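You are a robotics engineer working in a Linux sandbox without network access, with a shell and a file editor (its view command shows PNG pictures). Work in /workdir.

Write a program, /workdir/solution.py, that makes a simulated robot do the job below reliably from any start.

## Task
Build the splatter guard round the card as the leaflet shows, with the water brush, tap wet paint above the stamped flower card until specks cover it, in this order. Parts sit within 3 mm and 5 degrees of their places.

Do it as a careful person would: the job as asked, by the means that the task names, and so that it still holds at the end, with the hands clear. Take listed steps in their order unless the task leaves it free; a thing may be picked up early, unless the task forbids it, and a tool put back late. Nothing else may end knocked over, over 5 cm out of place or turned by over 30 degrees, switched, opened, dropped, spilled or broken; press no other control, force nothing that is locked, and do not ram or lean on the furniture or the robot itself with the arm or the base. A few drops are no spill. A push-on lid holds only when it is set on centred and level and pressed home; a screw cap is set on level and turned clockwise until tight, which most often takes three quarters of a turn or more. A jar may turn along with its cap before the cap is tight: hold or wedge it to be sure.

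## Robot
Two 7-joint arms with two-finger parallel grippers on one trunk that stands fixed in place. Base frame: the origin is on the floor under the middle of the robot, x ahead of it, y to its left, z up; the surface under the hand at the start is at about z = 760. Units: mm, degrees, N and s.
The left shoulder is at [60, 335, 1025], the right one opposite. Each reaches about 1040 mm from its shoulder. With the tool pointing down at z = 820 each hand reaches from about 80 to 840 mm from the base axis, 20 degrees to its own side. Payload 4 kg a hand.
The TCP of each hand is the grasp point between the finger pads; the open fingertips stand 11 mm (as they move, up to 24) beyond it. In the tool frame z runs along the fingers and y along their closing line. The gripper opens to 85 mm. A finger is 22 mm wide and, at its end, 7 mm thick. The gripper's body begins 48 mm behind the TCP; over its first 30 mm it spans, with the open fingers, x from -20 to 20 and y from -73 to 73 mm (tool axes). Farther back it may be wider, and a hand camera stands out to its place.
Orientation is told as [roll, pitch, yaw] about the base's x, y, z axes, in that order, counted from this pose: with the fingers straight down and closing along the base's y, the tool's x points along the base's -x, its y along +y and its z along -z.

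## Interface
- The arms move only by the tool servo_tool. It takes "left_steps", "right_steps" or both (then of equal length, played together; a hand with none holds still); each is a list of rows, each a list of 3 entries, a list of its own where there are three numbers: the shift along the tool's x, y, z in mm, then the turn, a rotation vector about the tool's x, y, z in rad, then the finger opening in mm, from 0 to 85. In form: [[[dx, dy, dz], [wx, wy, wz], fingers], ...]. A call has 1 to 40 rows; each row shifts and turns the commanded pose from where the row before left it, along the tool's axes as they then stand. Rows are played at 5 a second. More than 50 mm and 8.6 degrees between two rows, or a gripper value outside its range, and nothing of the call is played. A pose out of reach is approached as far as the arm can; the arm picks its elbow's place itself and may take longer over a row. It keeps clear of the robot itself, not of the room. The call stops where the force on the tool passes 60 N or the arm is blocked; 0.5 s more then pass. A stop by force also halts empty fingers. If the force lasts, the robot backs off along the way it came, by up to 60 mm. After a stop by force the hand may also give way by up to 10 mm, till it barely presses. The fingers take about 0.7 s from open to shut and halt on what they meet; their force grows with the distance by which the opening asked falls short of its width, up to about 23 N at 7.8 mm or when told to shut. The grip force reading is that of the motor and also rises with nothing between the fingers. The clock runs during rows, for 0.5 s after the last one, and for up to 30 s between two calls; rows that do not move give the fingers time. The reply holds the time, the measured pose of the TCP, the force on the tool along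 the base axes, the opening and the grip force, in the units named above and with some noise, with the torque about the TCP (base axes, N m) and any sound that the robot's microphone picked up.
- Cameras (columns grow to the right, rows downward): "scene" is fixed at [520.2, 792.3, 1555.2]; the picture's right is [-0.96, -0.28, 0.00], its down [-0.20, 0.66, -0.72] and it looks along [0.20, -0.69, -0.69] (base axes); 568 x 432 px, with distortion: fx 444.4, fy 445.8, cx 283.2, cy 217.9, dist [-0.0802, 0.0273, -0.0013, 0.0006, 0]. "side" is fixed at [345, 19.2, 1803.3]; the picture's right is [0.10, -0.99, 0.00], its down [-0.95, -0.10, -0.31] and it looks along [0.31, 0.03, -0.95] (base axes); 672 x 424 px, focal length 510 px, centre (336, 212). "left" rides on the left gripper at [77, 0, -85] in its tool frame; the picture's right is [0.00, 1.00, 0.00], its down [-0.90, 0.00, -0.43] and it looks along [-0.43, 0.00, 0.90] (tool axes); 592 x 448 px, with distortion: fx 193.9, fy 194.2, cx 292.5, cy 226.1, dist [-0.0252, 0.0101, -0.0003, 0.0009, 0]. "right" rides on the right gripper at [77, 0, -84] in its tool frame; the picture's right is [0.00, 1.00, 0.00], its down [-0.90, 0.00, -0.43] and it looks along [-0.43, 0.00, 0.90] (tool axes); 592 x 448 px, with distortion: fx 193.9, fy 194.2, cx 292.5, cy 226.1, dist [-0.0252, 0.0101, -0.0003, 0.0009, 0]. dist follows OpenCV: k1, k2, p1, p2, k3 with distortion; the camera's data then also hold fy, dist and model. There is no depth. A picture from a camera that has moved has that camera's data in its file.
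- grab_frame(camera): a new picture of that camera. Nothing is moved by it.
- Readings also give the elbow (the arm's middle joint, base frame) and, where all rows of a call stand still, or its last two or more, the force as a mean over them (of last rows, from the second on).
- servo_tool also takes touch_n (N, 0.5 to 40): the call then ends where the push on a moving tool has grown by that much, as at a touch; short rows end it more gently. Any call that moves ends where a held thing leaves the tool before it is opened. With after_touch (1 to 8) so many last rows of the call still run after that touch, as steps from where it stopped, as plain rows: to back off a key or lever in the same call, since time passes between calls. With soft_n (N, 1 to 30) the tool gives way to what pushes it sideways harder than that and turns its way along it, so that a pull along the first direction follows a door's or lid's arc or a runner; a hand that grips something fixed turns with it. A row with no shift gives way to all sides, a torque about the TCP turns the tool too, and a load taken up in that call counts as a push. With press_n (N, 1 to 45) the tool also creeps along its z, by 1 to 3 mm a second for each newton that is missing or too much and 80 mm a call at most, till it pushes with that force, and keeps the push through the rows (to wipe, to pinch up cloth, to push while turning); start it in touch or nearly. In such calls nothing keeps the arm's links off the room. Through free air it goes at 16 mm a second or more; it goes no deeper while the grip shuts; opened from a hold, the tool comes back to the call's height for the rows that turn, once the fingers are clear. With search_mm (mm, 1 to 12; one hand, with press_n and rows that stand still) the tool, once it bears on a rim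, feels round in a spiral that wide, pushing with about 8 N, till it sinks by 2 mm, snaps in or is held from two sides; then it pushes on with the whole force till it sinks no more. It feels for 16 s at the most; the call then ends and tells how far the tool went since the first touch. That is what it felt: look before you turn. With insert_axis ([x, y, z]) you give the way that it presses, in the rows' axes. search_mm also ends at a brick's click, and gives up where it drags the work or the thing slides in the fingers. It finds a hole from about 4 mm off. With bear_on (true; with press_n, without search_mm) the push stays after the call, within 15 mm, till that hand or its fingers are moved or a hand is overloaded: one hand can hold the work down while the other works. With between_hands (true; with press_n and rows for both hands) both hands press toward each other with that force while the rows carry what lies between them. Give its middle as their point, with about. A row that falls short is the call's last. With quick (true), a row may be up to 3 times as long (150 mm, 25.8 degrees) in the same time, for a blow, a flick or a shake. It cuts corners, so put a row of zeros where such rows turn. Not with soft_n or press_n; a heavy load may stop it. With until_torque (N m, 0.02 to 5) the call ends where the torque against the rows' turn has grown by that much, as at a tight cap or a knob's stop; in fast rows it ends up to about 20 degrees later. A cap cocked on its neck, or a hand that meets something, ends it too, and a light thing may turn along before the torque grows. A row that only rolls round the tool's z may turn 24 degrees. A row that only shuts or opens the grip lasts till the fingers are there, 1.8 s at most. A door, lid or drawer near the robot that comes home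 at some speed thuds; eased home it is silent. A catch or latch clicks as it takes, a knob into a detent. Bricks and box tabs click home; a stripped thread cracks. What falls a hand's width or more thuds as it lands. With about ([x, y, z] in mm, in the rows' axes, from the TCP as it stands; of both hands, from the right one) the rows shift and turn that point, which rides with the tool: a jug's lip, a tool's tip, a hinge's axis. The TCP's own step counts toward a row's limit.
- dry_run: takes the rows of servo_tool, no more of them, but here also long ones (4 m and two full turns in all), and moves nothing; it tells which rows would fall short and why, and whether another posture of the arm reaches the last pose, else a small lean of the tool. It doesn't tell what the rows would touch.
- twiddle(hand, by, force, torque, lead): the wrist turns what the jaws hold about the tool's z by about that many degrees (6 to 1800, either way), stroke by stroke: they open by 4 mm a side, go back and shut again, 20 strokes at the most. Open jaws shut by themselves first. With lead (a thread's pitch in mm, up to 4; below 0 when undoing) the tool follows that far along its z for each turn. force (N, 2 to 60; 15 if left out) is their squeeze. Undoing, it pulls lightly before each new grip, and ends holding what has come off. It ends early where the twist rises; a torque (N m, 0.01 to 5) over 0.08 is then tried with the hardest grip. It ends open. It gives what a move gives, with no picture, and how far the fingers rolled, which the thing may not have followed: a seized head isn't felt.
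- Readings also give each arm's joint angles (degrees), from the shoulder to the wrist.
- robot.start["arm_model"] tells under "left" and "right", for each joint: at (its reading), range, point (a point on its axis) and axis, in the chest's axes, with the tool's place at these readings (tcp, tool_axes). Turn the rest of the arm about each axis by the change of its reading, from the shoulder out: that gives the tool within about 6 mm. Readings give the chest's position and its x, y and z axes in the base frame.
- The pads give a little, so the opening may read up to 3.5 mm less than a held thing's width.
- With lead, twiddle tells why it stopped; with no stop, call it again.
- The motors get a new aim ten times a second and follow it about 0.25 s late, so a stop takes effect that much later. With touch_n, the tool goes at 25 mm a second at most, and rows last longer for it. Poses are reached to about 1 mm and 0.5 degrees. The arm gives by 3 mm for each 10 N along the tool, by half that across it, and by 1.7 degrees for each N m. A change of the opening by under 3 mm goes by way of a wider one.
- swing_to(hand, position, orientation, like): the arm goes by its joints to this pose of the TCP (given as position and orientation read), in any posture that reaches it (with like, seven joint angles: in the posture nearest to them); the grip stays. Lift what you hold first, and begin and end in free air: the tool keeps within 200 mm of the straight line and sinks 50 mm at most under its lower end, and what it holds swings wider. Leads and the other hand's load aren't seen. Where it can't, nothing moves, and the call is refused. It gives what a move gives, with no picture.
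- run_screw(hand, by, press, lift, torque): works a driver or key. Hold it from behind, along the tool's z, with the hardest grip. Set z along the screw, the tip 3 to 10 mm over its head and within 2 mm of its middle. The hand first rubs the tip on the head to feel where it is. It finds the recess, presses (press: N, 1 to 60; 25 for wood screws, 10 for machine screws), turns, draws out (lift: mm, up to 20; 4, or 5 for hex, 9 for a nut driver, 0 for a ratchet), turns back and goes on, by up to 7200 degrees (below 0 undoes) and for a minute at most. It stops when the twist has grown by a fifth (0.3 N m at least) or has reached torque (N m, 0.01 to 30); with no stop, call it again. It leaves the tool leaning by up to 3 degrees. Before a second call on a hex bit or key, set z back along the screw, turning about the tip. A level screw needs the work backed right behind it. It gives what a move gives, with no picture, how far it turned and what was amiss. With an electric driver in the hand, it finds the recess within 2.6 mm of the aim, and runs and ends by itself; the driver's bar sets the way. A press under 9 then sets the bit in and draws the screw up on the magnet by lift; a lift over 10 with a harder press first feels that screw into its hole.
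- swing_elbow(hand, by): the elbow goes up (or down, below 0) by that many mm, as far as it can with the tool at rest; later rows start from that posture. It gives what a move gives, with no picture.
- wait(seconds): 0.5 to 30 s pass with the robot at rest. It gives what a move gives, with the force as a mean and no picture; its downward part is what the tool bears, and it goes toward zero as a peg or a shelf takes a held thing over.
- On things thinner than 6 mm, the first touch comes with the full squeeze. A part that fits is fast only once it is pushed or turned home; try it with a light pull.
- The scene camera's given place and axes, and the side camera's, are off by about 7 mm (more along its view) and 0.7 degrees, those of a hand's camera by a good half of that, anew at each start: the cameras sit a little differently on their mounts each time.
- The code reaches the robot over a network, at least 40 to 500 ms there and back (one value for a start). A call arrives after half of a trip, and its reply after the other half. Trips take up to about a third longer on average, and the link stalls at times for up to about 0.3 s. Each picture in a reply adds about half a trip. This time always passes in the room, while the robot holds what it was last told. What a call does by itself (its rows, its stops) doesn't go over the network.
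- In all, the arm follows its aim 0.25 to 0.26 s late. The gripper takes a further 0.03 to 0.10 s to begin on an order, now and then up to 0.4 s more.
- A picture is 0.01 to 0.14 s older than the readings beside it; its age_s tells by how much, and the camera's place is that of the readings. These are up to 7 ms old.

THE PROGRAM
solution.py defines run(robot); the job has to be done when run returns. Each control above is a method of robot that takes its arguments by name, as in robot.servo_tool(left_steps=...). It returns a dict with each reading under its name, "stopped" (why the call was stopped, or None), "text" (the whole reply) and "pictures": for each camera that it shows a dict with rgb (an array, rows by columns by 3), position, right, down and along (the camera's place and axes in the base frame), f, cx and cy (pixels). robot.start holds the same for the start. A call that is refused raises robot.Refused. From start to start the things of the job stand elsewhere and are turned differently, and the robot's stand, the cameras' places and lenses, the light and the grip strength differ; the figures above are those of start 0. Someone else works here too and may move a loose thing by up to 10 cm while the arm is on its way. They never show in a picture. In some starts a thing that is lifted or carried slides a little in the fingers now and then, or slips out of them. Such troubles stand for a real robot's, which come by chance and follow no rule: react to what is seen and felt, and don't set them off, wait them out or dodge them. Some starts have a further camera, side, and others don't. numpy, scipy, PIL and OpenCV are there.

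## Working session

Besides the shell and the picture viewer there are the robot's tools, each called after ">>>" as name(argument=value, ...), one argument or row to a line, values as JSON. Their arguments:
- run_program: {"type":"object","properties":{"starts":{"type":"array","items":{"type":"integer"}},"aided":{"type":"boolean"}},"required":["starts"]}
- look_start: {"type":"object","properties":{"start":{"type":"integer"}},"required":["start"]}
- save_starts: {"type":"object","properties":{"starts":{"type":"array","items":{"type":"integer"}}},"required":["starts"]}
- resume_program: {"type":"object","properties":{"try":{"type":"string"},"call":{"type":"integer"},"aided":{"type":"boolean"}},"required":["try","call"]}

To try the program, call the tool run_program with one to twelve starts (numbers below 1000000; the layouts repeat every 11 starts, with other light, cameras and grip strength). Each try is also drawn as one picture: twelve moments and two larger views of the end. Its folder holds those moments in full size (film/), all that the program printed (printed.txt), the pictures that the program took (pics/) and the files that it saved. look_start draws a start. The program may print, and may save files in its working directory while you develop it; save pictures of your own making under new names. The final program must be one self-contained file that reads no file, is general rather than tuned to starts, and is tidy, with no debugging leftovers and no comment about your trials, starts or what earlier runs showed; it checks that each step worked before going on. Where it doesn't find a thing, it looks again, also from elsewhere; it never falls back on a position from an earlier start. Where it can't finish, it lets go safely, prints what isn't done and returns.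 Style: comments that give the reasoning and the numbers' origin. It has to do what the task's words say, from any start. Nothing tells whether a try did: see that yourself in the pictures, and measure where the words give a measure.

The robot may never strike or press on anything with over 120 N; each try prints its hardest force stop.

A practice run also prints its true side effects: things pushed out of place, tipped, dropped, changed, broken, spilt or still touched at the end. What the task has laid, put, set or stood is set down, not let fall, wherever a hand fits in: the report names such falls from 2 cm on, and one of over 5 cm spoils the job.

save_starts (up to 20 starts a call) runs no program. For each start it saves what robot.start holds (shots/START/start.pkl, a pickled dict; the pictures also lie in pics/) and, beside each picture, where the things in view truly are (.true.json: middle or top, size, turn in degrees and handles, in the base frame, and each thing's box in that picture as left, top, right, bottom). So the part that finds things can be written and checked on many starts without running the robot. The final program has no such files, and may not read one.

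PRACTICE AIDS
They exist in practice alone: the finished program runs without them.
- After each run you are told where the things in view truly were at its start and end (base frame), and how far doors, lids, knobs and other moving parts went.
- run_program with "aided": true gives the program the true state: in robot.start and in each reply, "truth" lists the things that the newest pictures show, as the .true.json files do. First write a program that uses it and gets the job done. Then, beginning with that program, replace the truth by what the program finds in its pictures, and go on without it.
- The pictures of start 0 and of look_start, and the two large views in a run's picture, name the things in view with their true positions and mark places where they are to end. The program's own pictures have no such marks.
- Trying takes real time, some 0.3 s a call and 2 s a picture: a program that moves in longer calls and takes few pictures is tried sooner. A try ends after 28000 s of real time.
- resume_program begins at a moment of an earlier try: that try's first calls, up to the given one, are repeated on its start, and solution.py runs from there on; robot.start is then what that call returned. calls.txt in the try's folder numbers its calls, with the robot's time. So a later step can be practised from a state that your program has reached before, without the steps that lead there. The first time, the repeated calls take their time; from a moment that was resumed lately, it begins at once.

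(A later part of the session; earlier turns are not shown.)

>>> run_program(
  starts=[283,284,285,286,287,288,289,290,291,292,293,294],
)

```text
start 283: the program ran to its end; ended at 909 s after 455 calls; force stops 0; side effects: none; picture: runs/091_start283/film.png
truly, at the start (base frame, mm): grooved post middle [520.0, -170.0, 795.0], turned 9.0 degrees; long guard panel middle [590.0, 1.0, 805.0], turned -2.0 degrees; grooved post middle [669.0, -153.0, 810.0], turned 10.0 degrees; long guard panel middle [589.0, -37.0, 805.0], turned -2.0 degrees; short guard panel middle [583.0, -75.0, 798.0], turned -2.0 degrees; wooden guard brace middle [536.0, -299.0, 765.0], turned -6.0 degrees; wooden tapping rod middle [579.0, -199.0, 786.0], turned -92.0 degrees; water brush middle [610.0, 116.0, 770.0], turned 90.0 degrees; stamped flower card middle [643.0, 278.0, 763.0], its own corners [[535.0, 322.0, 763.0], [536.0, 233.0, 763.0], [752.0, 235.0, 763.0], [751.0, 323.0, 763.0]], 100% lying open; water brush head middle [540.0, 116.0, 770.0], turned 90.0 degrees; small project board middle [582.0, -99.0, 773.0], turned -92.0 degrees; cutting mat middle [701.0, 350.0, 761.0], turned -90.0 degrees; sponge middle [745.0, -325.0, 776.0]; green guard rail middle [776.0, 279.0, 770.0], turned -90.0 degrees; paper towel middle [775.0, -180.0, 760.0], its own corners [[721.0, -119.0, 760.0], [710.0, -229.0, 760.0], [829.0, -241.0, 760.0], [840.0, -132.0, 760.0]], 100% lying open; rinse jar middle [800.0, -50.0, 801.0], turned -90.0 degrees
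truly, at the end (base frame, mm): grooved post middle [776.0, 199.0, 808.0], turned -88.0 degrees; long guard panel middle [665.0, 358.0, 799.0], turned 0.0 degrees; grooved post middle [776.0, 359.0, 808.0], turned 0.0 degrees; long guard panel middle [666.0, 198.0, 799.0], turned 0.0 degrees; short guard panel middle [776.0, 279.0, 806.0], turned 90.0 degrees; wooden guard brace middle [776.0, 279.0, 842.0], turned 90.0 degrees; wooden tapping rod middle [596.0, 278.0, 823.0], turned -179.0 degrees; water brush middle [611.0, 113.0, 770.0], turned 90.0 degrees; stamped flower card middle [643.0, 278.0, 763.0], its own corners [[535.0, 322.0, 763.0], [536.0, 233.0, 763.0], [752.0, 235.0, 763.0], [751.0, 323.0, 763.0]], 100% lying open; water brush head middle [541.0, 112.0, 770.0], turned 90.0 degrees; cutting mat middle [701.0, 350.0, 761.0], turned -90.0 degrees; rinse jar middle [800.0, -50.0, 801.0], turned -90.0 degrees; brush cover middle [856.0, 94.0, 771.0], turned 20.0 degrees; green guard rail middle [776.0, 279.0, 770.0], turned -90.0 degrees; small project board middle [582.0, -99.0, 773.0], turned -92.0 degrees; porcelain palette middle [620.0, 535.0, 771.0], turned -55.0 degrees
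truly, parts that move: water brush tuft turns from 0 (shut) to 65 (open) degrees: 0 at the start, 0 to 0.3 on the way, 0.2 at the end; heat tool switch slides from 0 (shut) to 8 (open) mm: 0 at the start, 0 to 0 on the way, 0 at the end
Done: finding the things.
Mishap: the long panel does not sit right.
Done: building the guard.
Done: spattering the card.
Done: the last check of the guard.

start 284: the program ran to its end; ended at 981 s after 461 calls; force stops 0; side effects: none; picture: runs/091_start284/film.png
truly, at the start (base frame, mm): grooved post middle [622.0, -355.0, 801.0], turned -130.0 degrees; long guard panel middle [586.0, -103.0, 805.0], turned 0.0 degrees; grooved post middle [558.0, -364.0, 801.0], turned -77.0 degrees; long guard panel middle [586.0, -141.0, 805.0], turned 0.0 degrees; short guard panel middle [582.0, -179.0, 798.0], turned 0.0 degrees; wooden guard brace middle [583.0, -268.0, 774.0], turned 0.0 degrees; wooden tapping rod middle [583.0, -303.0, 786.0], turned -90.0 degrees; water brush middle [610.0, 16.0, 770.0], turned 90.0 degrees; stamped flower card middle [643.0, 179.0, 763.0], its own corners [[535.0, 222.0, 763.0], [536.0, 133.0, 763.0], [752.0, 135.0, 763.0], [751.0, 224.0, 763.0]], 100% lying open; water brush head middle [540.0, 16.0, 770.0], turned 90.0 degrees; cutting mat middle [701.0, 250.0, 761.0], turned -90.0 degrees; green guard rail middle [776.0, 179.0, 770.0], turned -90.0 degrees; small project board middle [582.0, -203.0, 773.0], turned -90.0 degrees; sponge middle [745.0, -425.0, 776.0]; splatter guard leaflet middle [884.0, 260.0, 902.0], turned -90.0 degrees; porcelain palette middle [620.0, 435.0, 771.0], turned -55.0 degrees
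truly, at the end (base frame, mm): grooved post middle [776.0, 259.0, 808.0], turned 0.0 degrees; long guard panel middle [665.0, 259.0, 799.0], turned 0.0 degrees; grooved post middle [776.0, 99.0, 808.0], turned 0.0 degrees; long guard panel middle [665.0, 99.0, 799.0], turned 0.0 degrees; short guard panel middle [776.0, 179.0, 806.0], turned 90.0 degrees; wooden guard brace middle [775.0, 179.0, 842.0], turned 90.0 degrees; wooden tapping rod middle [596.0, 178.0, 823.0], turned 180.0 degrees; water brush middle [611.0, 16.0, 770.0], turned 90.0 degrees; stamped flower card middle [643.0, 179.0, 763.0], its own corners [[535.0, 222.0, 763.0], [536.0, 133.0, 763.0], [752.0, 135.0, 763.0], [751.0, 224.0, 763.0]], 100% lying open; water brush head middle [541.0, 16.0, 770.0], turned 90.0 degrees; water brush tuft middle [510.0, 16.0, 769.0], turned to 0.5 degrees (shut 0.0, open 65.0); cutting mat middle [701.0, 250.0, 761.0], turned -90.0 degrees; rinse jar middle [800.0, -150.0, 801.0], turned -90.0 degrees; brush cover middle [856.0, -6.0, 771.0], turned 20.0 degrees; green guard rail middle [776.0, 179.0, 770.0], turned -90.0 degrees; small project board middle [583.0, -203.0, 773.0], turned -90.0 degrees
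truly, parts that move: water brush tuft turns from 0 (shut) to 65 (open) degrees: 0 at the start, 0 to 0.5 on the way, 0.5 at the end; black lamp head turns from 0 (shut) to 35 (open) degrees: -0 at the start, -0 to -0 on the way, -0 at the end; heat tool switch slides from 0 (shut) to 8 (open) mm: 0 at the start, 0 to 0 on the way, 0 at the end
Done: finding the things.
Done: building the guard.
Done: spattering the card.
Done: the last check of the guard.

start 285: the program ran to its end; ended at 1077 s after 540 calls; force stops 0; side effects: none; picture: runs/091_start285/film.png
truly, at the start (base frame, mm): grooved post middle [500.0, -216.0, 799.0], turned -10.0 degrees; long guard panel middle [591.0, -35.0, 805.0], turned 0.0 degrees; grooved post middle [657.0, -153.0, 812.0], turned -90.0 degrees; long guard panel middle [591.0, -73.0, 805.0], turned 0.0 degrees; short guard panel middle [587.0, -111.0, 798.0], turned 0.0 degrees; wooden guard brace middle [583.0, -355.0, 765.0], turned -42.0 degrees; wooden tapping rod middle [587.0, -235.0, 786.0], turned -89.0 degrees; water brush middle [610.0, 66.0, 770.0], turned 90.0 degrees; stamped flower card middle [643.0, 228.0, 763.0], its own corners [[535.0, 272.0, 763.0], [536.0, 183.0, 763.0], [752.0, 185.0, 763.0], [751.0, 273.0, 763.0]], 100% lying open; water brush head middle [540.0, 66.0, 770.0], turned 90.0 degrees; small project board middle [587.0, -135.0, 773.0], turned -90.0 degrees; sponge middle [745.0, -375.0, 776.0]; cutting mat middle [701.0, 300.0, 761.0], turned -90.0 degrees
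truly, at the end (base frame, mm): grooved post middle [776.0, 149.0, 808.0], turned 90.0 degrees; long guard panel middle [665.0, 308.0, 799.0], turned 0.0 degrees; grooved post middle [777.0, 309.0, 808.0], turned 0.0 degrees; long guard panel middle [666.0, 149.0, 799.0], turned 0.0 degrees; short guard panel middle [776.0, 228.0, 806.0], turned 90.0 degrees; wooden guard brace middle [777.0, 229.0, 842.0], turned 90.0 degrees; wooden tapping rod middle [597.0, 228.0, 823.0], turned -180.0 degrees; water brush middle [610.0, 67.0, 770.0], turned 90.0 degrees; stamped flower card middle [643.0, 228.0, 763.0], its own corners [[535.0, 272.0, 763.0], [536.0, 183.0, 763.0], [752.0, 185.0, 763.0], [751.0, 274.0, 763.0]], 100% lying open; water brush head middle [540.0, 67.0, 770.0], turned 90.0 degrees; water brush tuft middle [509.0, 68.0, 770.0], turned to 0.1 degrees (shut 0.0, open 65.0); cutting mat middle [701.0, 300.0, 761.0], turned -90.0 degrees; rinse jar middle [800.0, -100.0, 801.0], turned -90.0 degrees; brush cover middle [856.0, 44.0, 771.0], turned 20.0 degrees; small project board middle [587.0, -135.0, 773.0], turned -90.0 degrees; green guard rail middle [777.0, 229.0, 770.0], turned -90.0 degrees
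truly, parts that move: water brush tuft turns from 0 (shut) to 65 (open) degrees: 0 at the start, 0 to 0.2 on the way, 0.1 at the end; white lamp head turns from 0 (shut) to 35 (open) degrees: -0 at the start, -0 to -0 on the way, -0 at the end
Done: finding the things.
Mishap: the long panel does not sit right.
Mishap: the long panel does not sit right.
Mishap: the brace left the right hand.
Mishap: the fingers missed the brace.
Done: building the guard.
Done: spattering the card.
Done: the last check of the guard.

start 286: the program ran to its end; ended at 1127 s after 554 calls; force stops 0; side effects: none; picture: runs/091_start286/film.png
truly, at the start (base frame, mm): grooved post middle [617.0, -103.0, 812.0], turned -90.0 degrees; long guard panel middle [691.0, 15.0, 805.0], turned 0.0 degrees; grooved post middle [618.0, -248.0, 801.0], turned -38.0 degrees; long guard panel middle [691.0, -23.0, 805.0], turned 0.0 degrees; short guard panel middle [687.0, -61.0, 798.0], turned 0.0 degrees; wooden guard brace middle [687.0, -150.0, 774.0], turned 0.0 degrees; wooden tapping rod middle [687.0, -186.0, 786.0], turned -90.0 degrees; water brush middle [710.0, 116.0, 770.0], turned 90.0 degrees; stamped flower card middle [743.0, 278.0, 763.0], its own corners [[635.0, 322.0, 763.0], [636.0, 233.0, 763.0], [852.0, 235.0, 763.0], [851.0, 323.0, 763.0]], 100% lying open; water brush head middle [640.0, 116.0, 770.0], turned 90.0 degrees; small project board middle [687.0, -85.0, 773.0], turned -90.0 degrees
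truly, at the end (base frame, mm): grooved post middle [877.0, 359.0, 808.0], turned -1.0 degrees; long guard panel middle [766.0, 359.0, 799.0], turned 0.0 degrees; grooved post middle [877.0, 199.0, 808.0], turned 0.0 degrees; long guard panel middle [766.0, 198.0, 799.0], turned 0.0 degrees; short guard panel middle [877.0, 279.0, 806.0], turned 90.0 degrees; wooden guard brace middle [876.0, 279.0, 842.0], turned 90.0 degrees; wooden tapping rod middle [698.0, 279.0, 823.0], turned -180.0 degrees; water brush middle [709.0, 116.0, 770.0], turned -89.0 degrees; stamped flower card middle [744.0, 278.0, 763.0], its own corners [[635.0, 322.0, 763.0], [636.0, 233.0, 763.0], [852.0, 235.0, 763.0], [851.0, 324.0, 763.0]], 100% lying open; water brush head middle [640.0, 116.0, 770.0], turned -89.0 degrees; water brush tuft middle [608.0, 115.0, 770.0], turned to 0.0 degrees (shut 0.0, open 65.0); cutting mat middle [801.0, 350.0, 761.0], turned -90.0 degrees; rinse jar middle [900.0, -50.0, 801.0], turned -90.0 degrees; brush cover middle [956.0, 94.0, 771.0], turned 20.0 degrees; small project board middle [687.0, -86.0, 773.0], turned -90.0 degrees; green guard rail middle [877.0, 279.0, 770.0], turned -90.0 degrees
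truly, parts that move: water brush tuft turns from 0 (shut) to 65 (open) degrees: 0 at the start, -0.3 to 0.1 on the way, 0 at the end; heat tool switch slides from 0 (shut) to 8 (open) mm: 0 at the start, 0 to 0 on the way, 0 at the end; black lamp head turns from 0 (shut) to 35 (open) degrees: -0 at the start, -0 to -0 on the way, -0 at the end
Done: finding the things.
Mishap: the short panel has shifted, so the grasp is to be chosen anew.
Done: building the guard.
Done: spattering the card.
Done: the last check of the guard.

start 287: the program ran to its end; ended at 1314 s after 665 calls; force stops 0; side effects: none; picture: runs/091_start287/film.png
truly, at the start (base frame, mm): grooved post middle [741.0, -101.0, 774.0], turned -85.0 degrees; long guard panel middle [596.0, 8.0, 805.0], turned 0.0 degrees; grooved post middle [607.0, -244.0, 801.0], turned 145.0 degrees; long guard panel middle [595.0, -30.0, 805.0], turned 0.0 degrees; short guard panel middle [591.0, -68.0, 798.0], turned 0.0 degrees; wooden guard brace middle [591.0, -158.0, 774.0], turned 0.0 degrees; wooden tapping rod middle [591.0, -193.0, 786.0], turned -90.0 degrees; water brush middle [610.0, 116.0, 770.0], turned 90.0 degrees; stamped flower card middle [643.0, 278.0, 763.0], its own corners [[535.0, 322.0, 763.0], [536.0, 233.0, 763.0], [752.0, 235.0, 763.0], [751.0, 323.0, 763.0]], 100% lying open; water brush head middle [540.0, 116.0, 770.0], turned 90.0 degrees; small project board middle [591.0, -92.0, 773.0], turned -90.0 degrees; cutting mat middle [701.0, 350.0, 761.0], turned -90.0 degrees; green guard rail middle [776.0, 279.0, 770.0], turned -90.0 degrees; sponge middle [745.0, -325.0, 776.0]; rinse jar middle [800.0, -50.0, 801.0], turned -90.0 degrees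; brush cover middle [856.0, 94.0, 771.0], turned 20.0 degrees
truly, at the end (base frame, mm): grooved post middle [776.0, 359.0, 808.0], turned -90.0 degrees; long guard panel middle [667.0, 359.0, 800.0], turned 0.0 degrees; grooved post middle [776.0, 199.0, 808.0], turned 180.0 degrees; long guard panel middle [666.0, 199.0, 799.0], turned 0.0 degrees; short guard panel middle [776.0, 279.0, 806.0], turned 90.0 degrees; wooden guard brace middle [776.0, 279.0, 842.0], turned 90.0 degrees; wooden tapping rod middle [597.0, 281.0, 823.0], turned 180.0 degrees; water brush middle [610.0, 114.0, 770.0], turned 90.0 degrees; stamped flower card middle [643.0, 278.0, 763.0], its own corners [[535.0, 322.0, 763.0], [536.0, 233.0, 763.0], [752.0, 235.0, 763.0], [751.0, 324.0, 763.0]], 100% lying open; water brush head middle [541.0, 114.0, 770.0], turned 90.0 degrees; water brush tuft middle [509.0, 114.0, 770.0], turned to 0.2 degrees (shut 0.0, open 65.0); cutting mat middle [701.0, 350.0, 761.0], turned -90.0 degrees; rinse jar middle [800.0, -50.0, 801.0], turned -90.0 degrees; brush cover middle [856.0, 94.0, 771.0], turned 20.0 degrees; small project board middle [591.0, -92.0, 773.0], turned -90.0 degrees; green guard rail middle [776.0, 279.0, 770.0], turned -90.0 degrees
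truly, parts that move: water brush tuft turns from 0 (shut) to 65 (open) degrees: 0 at the start, 0 to 0.2 on the way, 0.2 at the end; spare water brush tuft turns from 0 (shut) to 65 (open) degrees: 0 at the start, 0 to 0 on the way, 0 at the end
Done: finding the things.
Done: building the guard.
Mishap: the brush has shifted, so the grasp is to be chosen anew.
Done: spattering the card.
Done: the last check of the guard.

start 288: the program ran to its end; ended at 827 s after 418 calls; force stops 0; side effects: none; picture: runs/091_start288/film.png
truly, at the start (base frame, mm): grooved post middle [470.0, -250.0, 778.0], turned 117.0 degrees; long guard panel middle [625.0, -93.0, 805.0], turned -1.0 degrees; grooved post middle [603.0, -244.0, 783.0], turned -79.0 degrees; long guard panel middle [625.0, -131.0, 805.0], turned -1.0 degrees; short guard panel middle [620.0, -169.0, 798.0], turned -1.0 degrees; wooden guard brace middle [618.0, -405.0, 765.0], turned 169.0 degrees; wooden tapping rod middle [619.0, -293.0, 786.0], turned -91.0 degrees; water brush middle [660.0, 16.0, 770.0], turned 90.0 degrees; stamped flower card middle [693.0, 178.0, 763.0], its own corners [[585.0, 222.0, 763.0], [586.0, 133.0, 763.0], [802.0, 135.0, 763.0], [801.0, 223.0, 763.0]], 100% lying open; water brush head middle [590.0, 16.0, 770.0], turned 90.0 degrees; small project board middle [620.0, -193.0, 773.0], turned -91.0 degrees; cutting mat middle [751.0, 250.0, 761.0], turned -90.0 degrees; green guard rail middle [826.0, 179.0, 770.0], turned -90.0 degrees; rinse jar middle [850.0, -150.0, 801.0], turned -90.0 degrees
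truly, at the end (base frame, mm): grooved post middle [827.0, 99.0, 808.0], turned -180.0 degrees; long guard panel middle [715.0, 259.0, 799.0], turned 0.0 degrees; grooved post middle [826.0, 259.0, 808.0], turned -180.0 degrees; long guard panel middle [716.0, 100.0, 799.0], turned 0.0 degrees; short guard panel middle [826.0, 179.0, 806.0], turned 90.0 degrees; wooden guard brace middle [826.0, 179.0, 842.0], turned -90.0 degrees; wooden tapping rod middle [646.0, 179.0, 823.0], turned -180.0 degrees; water brush middle [660.0, 16.0, 770.0], turned -90.0 degrees; stamped flower card middle [693.0, 178.0, 763.0], its own corners [[585.0, 222.0, 763.0], [586.0, 133.0, 763.0], [802.0, 135.0, 763.0], [801.0, 223.0, 763.0]], 100% lying open; water brush head middle [590.0, 16.0, 770.0], turned -90.0 degrees; cutting mat middle [751.0, 250.0, 761.0], turned -90.0 degrees; rinse jar middle [850.0, -150.0, 801.0], turned -90.0 degrees; brush cover middle [906.0, -6.0, 771.0], turned 20.0 degrees; green guard rail middle [827.0, 179.0, 770.0], turned -90.0 degrees; small project board middle [620.0, -193.0, 773.0], turned -91.0 degrees; porcelain palette middle [670.0, 435.0, 771.0], turned -55.0 degrees
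truly, parts that move: water brush tuft turns from 0 (shut) to 65 (open) degrees: 0 at the start, -0.1 to 0.3 on the way, 0.2 at the end; heat tool switch slides from 0 (shut) to 8 (open) mm: 0 at the start, 0 to 0 on the way, 0 at the end
Done: finding the things.
Done: building the guard.
Done: spattering the card.
Done: the last check of the guard.

start 289: the program ran to its end; ended at 717 s after 354 calls; force stops 0; side effects: card was pushed out of place; picture: runs/091_start289/film.png
truly, at the start (base frame, mm): grooved post middle [653.0, -344.0, 801.0], turned 88.0 degrees; long guard panel middle [591.0, -85.0, 805.0], turned 0.0 degrees; grooved post middle [608.0, -352.0, 801.0], turned -80.0 degrees; long guard panel middle [591.0, -123.0, 805.0], turned 0.0 degrees; short guard panel middle [587.0, -161.0, 798.0], turned 0.0 degrees; wooden guard brace middle [587.0, -250.0, 774.0], turned 0.0 degrees; wooden tapping rod middle [587.0, -286.0, 786.0], turned -90.0 degrees; water brush middle [610.0, 16.0, 770.0], turned 90.0 degrees; stamped flower card middle [643.0, 178.0, 763.0], its own corners [[535.0, 222.0, 763.0], [536.0, 133.0, 763.0], [752.0, 135.0, 763.0], [751.0, 223.0, 763.0]], 100% lying open; small project board middle [587.0, -185.0, 773.0], turned -90.0 degrees; water brush head middle [540.0, 16.0, 770.0], turned 90.0 degrees; sponge middle [745.0, -425.0, 776.0]; paper towel middle [775.0, -280.0, 760.0], its own corners [[721.0, -219.0, 760.0], [710.0, -329.0, 760.0], [829.0, -341.0, 760.0], [840.0, -232.0, 760.0]], 100% lying open; cutting mat middle [701.0, 250.0, 761.0], turned -90.0 degrees
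truly, at the end (base frame, mm): grooved post middle [776.0, 259.0, 808.0], turned -90.0 degrees; long guard panel middle [446.0, -96.0, 769.0], turned -89.0 degrees; grooved post middle [776.0, 99.0, 808.0], turned 0.0 degrees; long guard panel middle [666.0, 259.0, 799.0], turned 0.0 degrees; short guard panel middle [776.0, 180.0, 806.0], turned 90.0 degrees; wooden guard brace middle [587.0, -250.0, 774.0], turned 0.0 degrees; wooden tapping rod middle [587.0, -286.0, 786.0], turned -90.0 degrees; water brush middle [610.0, 16.0, 770.0], turned 90.0 degrees; stamped flower card middle [487.0, -131.0, 779.0], its own corners [[549.0, -73.0, 804.0], [483.0, -25.0, 775.0], [425.0, -212.0, 760.0], [504.0, -236.0, 783.0]], 79% lying open; small project board middle [587.0, -185.0, 773.0], turned -90.0 degrees; porcelain palette middle [620.0, 435.0, 771.0], turned -55.0 degrees; paper towel middle [775.0, -280.0, 760.0], its own corners [[721.0, -219.0, 760.0], [710.0, -329.0, 760.0], [829.0, -341.0, 760.0], [840.0, -232.0, 760.0]], 100% lying open; sponge middle [745.0, -425.0, 776.0]; rinse jar middle [800.0, -150.0, 801.0], turned -90.0 degrees; pink ink pad lid middle [762.0, 745.0, 774.0], turned -87.0 degrees; pink ink pad middle [762.0, 745.0, 767.0], turned -87.0 degrees
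truly, parts that move: water brush tuft turns from 0 (shut) to 65 (open) degrees: 0 at the start, 0 to 0 on the way, 0 at the end; spare water brush tuft turns from 0 (shut) to 65 (open) degrees: 0 at the start, 0 to 0 on the way, 0 at the end; black lamp head turns from 0 (shut) to 35 (open) degrees: -0 at the start, -0 to -0 on the way, -0 at the end
Done: finding the things.
Mishap: the long panel left the left hand.
Mishap: the card is not where it was.
Mishap: the long panel has shifted, so the grasp is to be chosen anew.
Mishap: the fingers met something on their way to the long panel.
Mishap: the long panel sticks.
Mishap: the card is not where it was.
Giving up: the card is not to be found. Not done: building the guard, spattering the card, the last check of the guard.

start 290: the program ran to its end; ended at 1103 s after 513 calls; force stops 0; side effects: none; picture: runs/091_start290/film.png
truly, at the start (base frame, mm): grooved post middle [552.0, -289.0, 801.0], turned -176.0 degrees; long guard panel middle [627.0, -41.0, 805.0], turned 0.0 degrees; grooved post middle [628.0, -324.0, 801.0], turned 136.0 degrees; long guard panel middle [627.0, -79.0, 805.0], turned 0.0 degrees; short guard panel middle [623.0, -117.0, 798.0], turned 0.0 degrees; wooden guard brace middle [622.0, -206.0, 774.0], turned 0.0 degrees; wooden tapping rod middle [622.0, -241.0, 786.0], turned -90.0 degrees; water brush middle [660.0, 66.0, 770.0], turned 90.0 degrees; stamped flower card middle [693.0, 228.0, 763.0], its own corners [[585.0, 272.0, 763.0], [586.0, 183.0, 763.0], [802.0, 185.0, 763.0], [801.0, 273.0, 763.0]], 100% lying open; water brush head middle [590.0, 66.0, 770.0], turned 90.0 degrees; small project board middle [623.0, -141.0, 773.0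], turned -90.0 degrees
truly, at the end (base frame, mm): grooved post middle [826.0, 309.0, 808.0], turned -89.0 degrees; long guard panel middle [715.0, 308.0, 799.0], turned 1.0 degrees; grooved post middle [828.0, 149.0, 808.0], turned -177.0 degrees; long guard panel middle [717.0, 147.0, 799.0], turned 1.0 degrees; short guard panel middle [827.0, 229.0, 806.0], turned 91.0 degrees; wooden guard brace middle [827.0, 229.0, 842.0], turned 91.0 degrees; wooden tapping rod middle [647.0, 226.0, 823.0], turned -179.0 degrees; water brush middle [659.0, 65.0, 770.0], turned 90.0 degrees; stamped flower card middle [693.0, 228.0, 763.0], its own corners [[585.0, 272.0, 763.0], [586.0, 183.0, 763.0], [802.0, 185.0, 763.0], [801.0, 274.0, 763.0]], 100% lying open; water brush head middle [589.0, 65.0, 770.0], turned 90.0 degrees; water brush tuft middle [558.0, 65.0, 769.0], turned to 0.0 degrees (shut 0.0, open 65.0); cutting mat middle [751.0, 300.0, 761.0], turned -90.0 degrees; rinse jar middle [850.0, -100.0, 801.0], turned -90.0 degrees; brush cover middle [906.0, 44.0, 771.0], turned 20.0 degrees; green guard rail middle [827.0, 229.0, 770.0], turned -89.0 degrees; small project board middle [623.0, -141.0, 773.0], turned -90.0 degrees
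truly, parts that move: water brush tuft turns from 0 (shut) to 65 (open) degrees: 0 at the start, 0 to 0.4 on the way, 0 at the end
Done: finding the things.
Done: building the guard.
Done: spattering the card.
Done: the last check of the guard.

start 291: the program ran to its end; ended at 1039 s after 533 calls; force stops 0; side effects: none; picture: runs/091_start291/film.png
truly, at the start (base frame, mm): grooved post middle [562.0, -167.0, 810.0], turned 177.0 degrees; long guard panel middle [591.0, -35.0, 805.0], turned 0.0 degrees; grooved post middle [663.0, -213.0, 796.0], turned -179.0 degrees; long guard panel middle [591.0, -73.0, 805.0], turned 0.0 degrees; short guard panel middle [587.0, -111.0, 798.0], turned 0.0 degrees; wooden guard brace middle [551.0, -308.0, 765.0], turned 176.0 degrees; wooden tapping rod middle [587.0, -235.0, 786.0], turned -90.0 degrees; water brush middle [610.0, 66.0, 770.0], turned 90.0 degrees; stamped flower card middle [643.0, 228.0, 763.0], its own corners [[535.0, 272.0, 763.0], [536.0, 183.0, 763.0], [752.0, 185.0, 763.0], [751.0, 273.0, 763.0]], 100% lying open; water brush head middle [540.0, 66.0, 770.0], turned 90.0 degrees; small project board middle [587.0, -135.0, 773.0], turned -90.0 degrees; cutting mat middle [701.0, 300.0, 761.0], turned -90.0 degrees
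truly, at the end (base frame, mm): grooved post middle [778.0, 309.0, 808.0], turned -90.0 degrees; long guard panel middle [667.0, 310.0, 799.0], turned -1.0 degrees; grooved post middle [777.0, 149.0, 808.0], turned -1.0 degrees; long guard panel middle [665.0, 150.0, 799.0], turned -1.0 degrees; short guard panel middle [777.0, 229.0, 806.0], turned 89.0 degrees; wooden guard brace middle [777.0, 229.0, 842.0], turned -91.0 degrees; wooden tapping rod middle [597.0, 234.0, 823.0], turned 179.0 degrees; water brush middle [610.0, 65.0, 770.0], turned 90.0 degrees; stamped flower card middle [643.0, 228.0, 763.0], its own corners [[535.0, 272.0, 763.0], [536.0, 183.0, 763.0], [752.0, 185.0, 763.0], [751.0, 274.0, 763.0]], 100% lying open; water brush head middle [540.0, 66.0, 770.0], turned 90.0 degrees; water brush tuft middle [509.0, 66.0, 770.0], turned to 0.2 degrees (shut 0.0, open 65.0); cutting mat middle [701.0, 300.0, 761.0], turned -90.0 degrees; rinse jar middle [800.0, -100.0, 801.0], turned -90.0 degrees; brush cover middle [856.0, 44.0, 771.0], turned 20.0 degrees; small project board middle [587.0, -135.0, 773.0], turned -90.0 degrees; green guard rail middle [778.0, 229.0, 770.0], turned -91.0 degrees
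truly, parts that move: water brush tuft turns from 0 (shut) to 65 (open) degrees: 0 at the start, 0 to 0.2 on the way, 0.2 at the end; white lamp head turns from 0 (shut) to 35 (open) degrees: -0 at the start, -0 to -0 on the way, -0 at the end
Done: finding the things.
Done: building the guard.
Done: spattering the card.
Done: the last check of the guard.

start 292: the program ran to its end; ended at 843 s after 439 calls; force stops 0; side effects: none; picture: runs/091_start292/film.png
truly, at the start (base frame, mm): grooved post middle [547.0, -291.0, 801.0], turned -94.0 degrees; long guard panel middle [588.0, -38.0, 805.0], turned -1.0 degrees; grooved post middle [567.0, -150.0, 810.0], turned -134.0 degrees; long guard panel middle [587.0, -76.0, 805.0], turned -1.0 degrees; short guard panel middle [582.0, -114.0, 798.0], turned -1.0 degrees; wooden guard brace middle [580.0, -203.0, 774.0], turned -1.0 degrees; wooden tapping rod middle [580.0, -239.0, 786.0], turned -91.0 degrees; water brush middle [610.0, 66.0, 770.0], turned 90.0 degrees; stamped flower card middle [643.0, 228.0, 763.0], its own corners [[535.0, 272.0, 763.0], [536.0, 183.0, 763.0], [752.0, 185.0, 763.0], [751.0, 273.0, 763.0]], 100% lying open; water brush head middle [540.0, 66.0, 770.0], turned 90.0 degrees; small project board middle [582.0, -138.0, 773.0], turned -91.0 degrees; sponge middle [745.0, -375.0, 776.0]; cutting mat middle [701.0, 300.0, 761.0], turned -90.0 degrees
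truly, at the end (base frame, mm): grooved post middle [777.0, 149.0, 808.0], turned 0.0 degrees; long guard panel middle [666.0, 308.0, 799.0], turned 0.0 degrees; grooved post middle [777.0, 309.0, 808.0], turned -90.0 degrees; long guard panel middle [666.0, 149.0, 799.0], turned 0.0 degrees; short guard panel middle [777.0, 228.0, 806.0], turned 90.0 degrees; wooden guard brace middle [778.0, 228.0, 842.0], turned 90.0 degrees; wooden tapping rod middle [598.0, 228.0, 823.0], turned -180.0 degrees; water brush middle [610.0, 64.0, 770.0], turned 90.0 degrees; stamped flower card middle [643.0, 228.0, 763.0], its own corners [[535.0, 272.0, 763.0], [536.0, 183.0, 763.0], [752.0, 185.0, 763.0], [751.0, 274.0, 763.0]], 100% lying open; water brush head middle [540.0, 64.0, 770.0], turned 90.0 degrees; water brush tuft middle [509.0, 64.0, 770.0], turned to 0.2 degrees (shut 0.0, open 65.0); cutting mat middle [701.0, 300.0, 761.0], turned -90.0 degrees; rinse jar middle [800.0, -100.0, 801.0], turned -90.0 degrees; brush cover middle [856.0, 44.0, 771.0], turned 20.0 degrees; small project board middle [582.0, -138.0, 773.0], turned -91.0 degrees; green guard rail middle [777.0, 229.0, 770.0], turned -90.0 degrees
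truly, parts that move: water brush tuft turns from 0 (shut) to 65 (open) degrees: 0 at the start, 0 to 0.3 on the way, 0.2 at the end; white lamp head turns from 0 (shut) to 35 (open) degrees: -0 at the start, -0 to -0 on the way, -0 at the end
Done: finding the things.
Done: building the guard.
Done: spattering the card.
Done: the last check of the guard.

start 293: the program ran to its end; ended at 1150 s after 530 calls; force stops 0; side effects: none; picture: runs/091_start293/film.png
truly, at the start (base frame, mm): grooved post middle [561.0, -348.0, 801.0], turned -150.0 degrees; long guard panel middle [641.0, -85.0, 805.0], turned 0.0 degrees; grooved post middle [708.0, -336.0, 801.0], turned -3.0 degrees; long guard panel middle [641.0, -123.0, 805.0], turned 0.0 degrees; short guard panel middle [637.0, -161.0, 798.0], turned 0.0 degrees; wooden guard brace middle [637.0, -250.0, 774.0], turned 0.0 degrees; wooden tapping rod middle [637.0, -286.0, 786.0], turned -90.0 degrees; water brush middle [660.0, 16.0, 770.0], turned 90.0 degrees; stamped flower card middle [693.0, 178.0, 763.0], its own corners [[585.0, 222.0, 763.0], [586.0, 133.0, 763.0], [802.0, 135.0, 763.0], [801.0, 223.0, 763.0]], 100% lying open; water brush head middle [590.0, 16.0, 770.0], turned 90.0 degrees; small project board middle [637.0, -185.0, 773.0], turned -90.0 degrees; cutting mat middle [751.0, 250.0, 761.0], turned -90.0 degrees; green guard rail middle [826.0, 179.0, 770.0], turned -90.0 degrees; black lamp head middle [955.0, -58.0, 1188.0], turned to -0.0 degrees (shut 0.0, open 35.0)
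truly, at the end (base frame, mm): grooved post middle [826.0, 99.0, 808.0], turned -90.0 degrees; long guard panel middle [716.0, 259.0, 799.0], turned 0.0 degrees; grooved post middle [826.0, 259.0, 808.0], turned 180.0 degrees; long guard panel middle [715.0, 99.0, 799.0], turned 0.0 degrees; short guard panel middle [826.0, 179.0, 806.0], turned 90.0 degrees; wooden guard brace middle [826.0, 179.0, 842.0], turned 90.0 degrees; wooden tapping rod middle [646.0, 180.0, 823.0], turned 180.0 degrees; water brush middle [660.0, 16.0, 770.0], turned -90.0 degrees; stamped flower card middle [693.0, 178.0, 763.0], its own corners [[585.0, 222.0, 763.0], [586.0, 133.0, 763.0], [802.0, 135.0, 763.0], [801.0, 224.0, 763.0]], 100% lying open; water brush head middle [590.0, 17.0, 770.0], turned -90.0 degrees; cutting mat middle [751.0, 250.0, 761.0], turned -90.0 degrees; rinse jar middle [850.0, -150.0, 801.0], turned -90.0 degrees; brush cover middle [906.0, -6.0, 771.0], turned 20.0 degrees; small project board middle [637.0, -185.0, 773.0], turned -90.0 degrees; green guard rail middle [826.0, 179.0, 770.0], turned -90.0 degrees; porcelain palette middle [670.0, 435.0, 771.0], turned -55.0 degrees
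truly, parts that move: black lamp head turns from 0 (shut) to 35 (open) degrees: -0 at the start, -0 to -0 on the way, -0 at the end; water brush tuft turns from 0 (shut) to 65 (open) degrees: 0 at the start, 0 to 0.3 on the way, 0.2 at the end; spare water brush tuft turns from 0 (shut) to 65 (open) degrees: 0 at the start, 0 to 0 on the way, 0 at the end
Done: finding the things.
Done: building the guard.
Done: spattering the card.
Done: the last check of the guard.

start 294: the program ran to its end; ended at 1228 s after 599 calls; force stops 0; side effects: none; picture: runs/091_start294/film.png
truly, at the start (base frame, mm): grooved post middle [520.0, -170.0, 795.0], turned 9.0 degrees; long guard panel middle [590.0, 1.0, 805.0], turned -2.0 degrees; grooved post middle [669.0, -153.0, 810.0], turned 10.0 degrees; long guard panel middle [589.0, -37.0, 805.0], turned -2.0 degrees; short guard panel middle [583.0, -75.0, 798.0], turned -2.0 degrees; wooden guard brace middle [536.0, -299.0, 765.0], turned -6.0 degrees; wooden tapping rod middle [579.0, -199.0, 786.0], turned -92.0 degrees; water brush middle [610.0, 116.0, 770.0], turned 90.0 degrees; stamped flower card middle [643.0, 278.0, 763.0], its own corners [[535.0, 322.0, 763.0], [536.0, 233.0, 763.0], [752.0, 235.0, 763.0], [751.0, 323.0, 763.0]], 100% lying open; water brush head middle [540.0, 116.0, 770.0], turned 90.0 degrees; small project board middle [582.0, -99.0, 773.0], turned -92.0 degrees; cutting mat middle [701.0, 350.0, 761.0], turned -90.0 degrees; sponge middle [745.0, -325.0, 776.0]; green guard rail middle [776.0, 279.0, 770.0], turned -90.0 degrees; paper towel middle [775.0, -180.0, 760.0], its own corners [[721.0, -119.0, 760.0], [710.0, -229.0, 760.0], [829.0, -241.0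, 760.0], [840.0, -132.0, 760.0]], 100% lying open; rinse jar middle [800.0, -50.0, 801.0], turned -90.0 degrees
truly, at the end (base frame, mm): grooved post middle [775.0, 199.0, 808.0], turned -89.0 degrees; long guard panel middle [665.0, 359.0, 799.0], turned 0.0 degrees; grooved post middle [776.0, 359.0, 808.0], turned 0.0 degrees; long guard panel middle [665.0, 199.0, 799.0], turned 0.0 degrees; short guard panel middle [775.0, 279.0, 806.0], turned 90.0 degrees; wooden guard brace middle [776.0, 279.0, 842.0], turned 90.0 degrees; wooden tapping rod middle [595.0, 279.0, 823.0], turned 180.0 degrees; water brush middle [611.0, 115.0, 770.0], turned 90.0 degrees; stamped flower card middle [643.0, 278.0, 763.0], its own corners [[535.0, 322.0, 763.0], [536.0, 233.0, 763.0], [752.0, 235.0, 763.0], [751.0, 324.0, 763.0]], 100% lying open; water brush head middle [541.0, 115.0, 770.0], turned 90.0 degrees; cutting mat middle [701.0, 350.0, 761.0], turned -90.0 degrees; rinse jar middle [800.0, -50.0, 801.0], turned -90.0 degrees; brush cover middle [856.0, 94.0, 771.0], turned 20.0 degrees; green guard rail middle [776.0, 279.0, 770.0], turned -90.0 degrees; small project board middle [582.0, -99.0, 773.0], turned -92.0 degrees; porcelain palette middle [620.0, 535.0, 771.0], turned -55.0 degrees
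truly, parts that move: water brush tuft turns from 0 (shut) to 65 (open) degrees: 0 at the start, 0 to 0.2 on the way, 0.2 at the end; heat tool switch slides from 0 (shut) to 8 (open) mm: 0 at the start, 0 to 0 on the way, 0 at the end
Done: finding the things.
Mishap: the fingers met something on their way to the brace.
Mishap: the brace left the right hand.
Done: building the guard.
Done: spattering the card.
Done: the last check of the guard.
```

View /workdir/runs/091_start289/film.png

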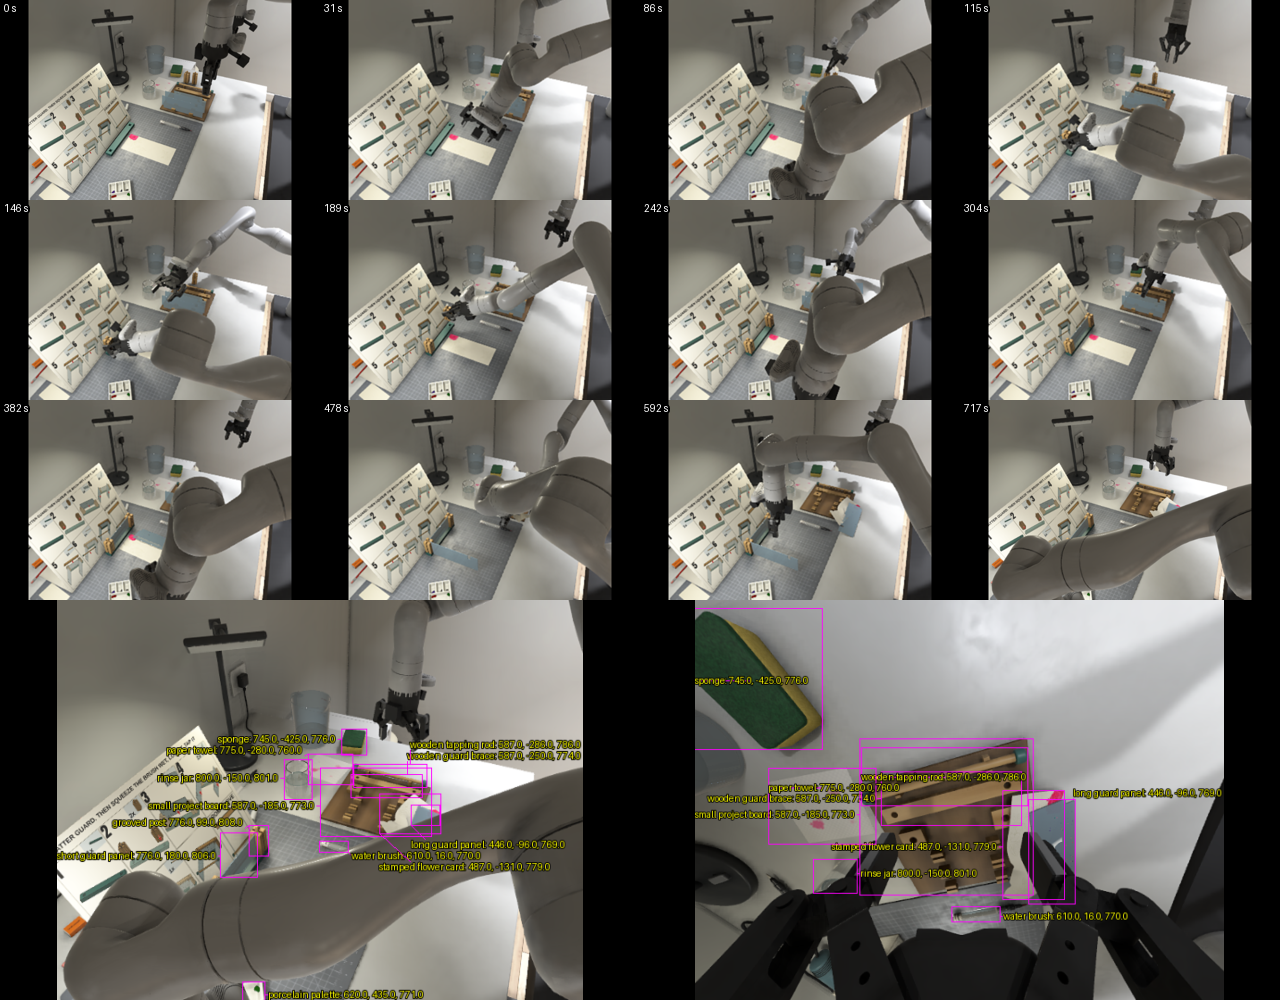

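```bash
cd /workdir; cp -r src old/src_091; cp old/src_089/*.py src/; cp old/final_089.py solution.py; cat dev/tl.py dev/vp.py; python3 dev/tl.py 091_start289 250 720
```

```text
import sys,glob,json
d='/workdir/runs/'+sys.argv[1]; a,b=map(float,sys.argv[2:4])
pics=[f for f in sorted(glob.glob(d+'/pics/*.png')) if '/000_' not in f]; k=0; t0=0; out=[]
for l in open(d+'/calls.txt'):
    n,t,_,c=l.split(); t=float(t)
    if c=='grab_frame': s='['+pics[k].split('/')[-1][:5]+']'; k+=1
    else: s=f'{n}:{t-t0:.1f}'+('' if c=='servo_tool' else c)
    if a<t<b: out.append(s)
    t0=t
print(*out)
import sys,cv2,glob,numpy as np
ims=[]
for a in sys.argv[1:]:
    if '_' in a: d=a; continue
    f=glob.glob(f'/workdir/runs/{d}/pics/{int(a):03d}_*.png')[0]
    im=cv2.resize(cv2.imread(f),(592,448)); cv2.putText(im,f.split('/')[-1],(5,20),0,.7,(0,255,255),2); ims.append(im)
n=2 if len(ims) in(2,4) else 3
while len(ims)%n and len(ims)>1: ims.append(ims[0]*0)
cv2.imwrite('/workdir/view/a.png',np.vstack([np.hstack(ims[i:i+n]) for i in range(0,len(ims),n)]))
127:2.6 128:1.2 129:1.2 130:1.4 131:1.3 132:1.6 133:5.6 134:2.1swing_elbow 135:4.1 [162_l] [163_r] 138:1.9 139:4.8 140:2.4 141:2.2 142:2.2 143:1.6 144:1.5 [172_l] [173_r] 147:4.2 148:0.9swing_to 149:5.2 150:5.1 [179_l] 152:1.3 153:2.6 154:1.3 155:1.2 156:1.4 157:1.8 158:2.5 159:1.0 160:4.4 [190_l] 162:3.7 [192_l] 164:3.7 [194_l] 166:3.7 [196_l] 168:9.0 169:3.6 [200_l] [201_r] 172:3.8 173:4.0 [204_l] 175:3.7 [206_l] 177:3.7 [209_l] 179:3.7 [211_l] 181:2.6 [213_l] 183:3.7 [215_l] 185:3.7 [217_l] 187:3.7 [219_l] 189:2.9 190:4.4 [223_r] 192:3.7 [225_r] 194:3.7 [227_r] 196:3.7 [229_r] 198:6.2 199:2.8 [233_l] [234_r] 202:5.1 203:0.9swing_to 204:3.7 [238_l] 206:1.3 207:2.6 208:1.2 209:1.8 210:2.9 211:3.6 [246_l] [247_r] 214:2.7 215:2.2 216:4.8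 [251_l] [252_r] 219:2.1 220:2.6 [255_l] [256_r] 223:3.5 224:3.8 [260_r] 226:1.4 227:2.6 228:1.0 229:2.1 230:1.7 231:1.9 232:2.3 233:3.3 [269_l] [270_r] 236:4.6 237:1.3 238:3.2 [275_l] [276_r] 241:1.7 242:2.5 243:3.4 244:1.8 245:3.1 246:1.8 247:3.9 [284_l] [285_r] 250:1.8 251:2.6 252:1.4 253:1.2 254:1.6 255:2.8 256:3.9 [294_l] [295_r] 259:7.7 260:2.2 261:2.8 262:2.2 263:2.6 264:3.0 265:0.9swing_to 266:4.4 [305_l] 268:2.1 269:2.6 270:2.6 271:3.7 272:4.6 [311_r] 274:3.7 [313_r] 276:3.7 [316_r] 278:3.7 [318_r] 280:8.2 281:3.4 [321_l] [322_r] 284:4.0 285:2.3swing_to 286:4.1 [326_l] 288:3.7 [329_l] 290:3.7 [331_l] 292:3.7 [333_l] 294:2.7 [335_l] 296:3.7 [337_l] 298:3.7 [339_l] 300:3.7 [341_l] 302:2.8 303:2.6swing_to 304:4.5 [346_r] 306:3.7 [348_r] 308:3.7 [350_r] 310:3.6 [352_r] 312:3.3 [354_l] 314:3.7 [356_l] 316:3.7 [358_l] 318:3.7 [360_l] 320:3.5 321:2.1 [363_r] 323:3.7 [366_r] 325:3.7 [368_r] 327:3.7 [370_r] 329:4.8 330:0.9swing_to 331:3.5 [374_l] 333:3.6 [376_l] 335:3.7 [378_l] 337:3.7 [380_l] 339:4.6 [382_r] 341:3.7 [385_r] 343:3.6 [387_r] 345:3.7 [389_r] 347:2.7 [391_l] 349:3.6 [393_l] 351:3.6 [395_l] 353:3.7 [397_l]
```

```bash
cd /workdir && python3 dev/vp.py 091_start289 192 200 204 233 238 246 247 270 294
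```

```text
(no output)
```

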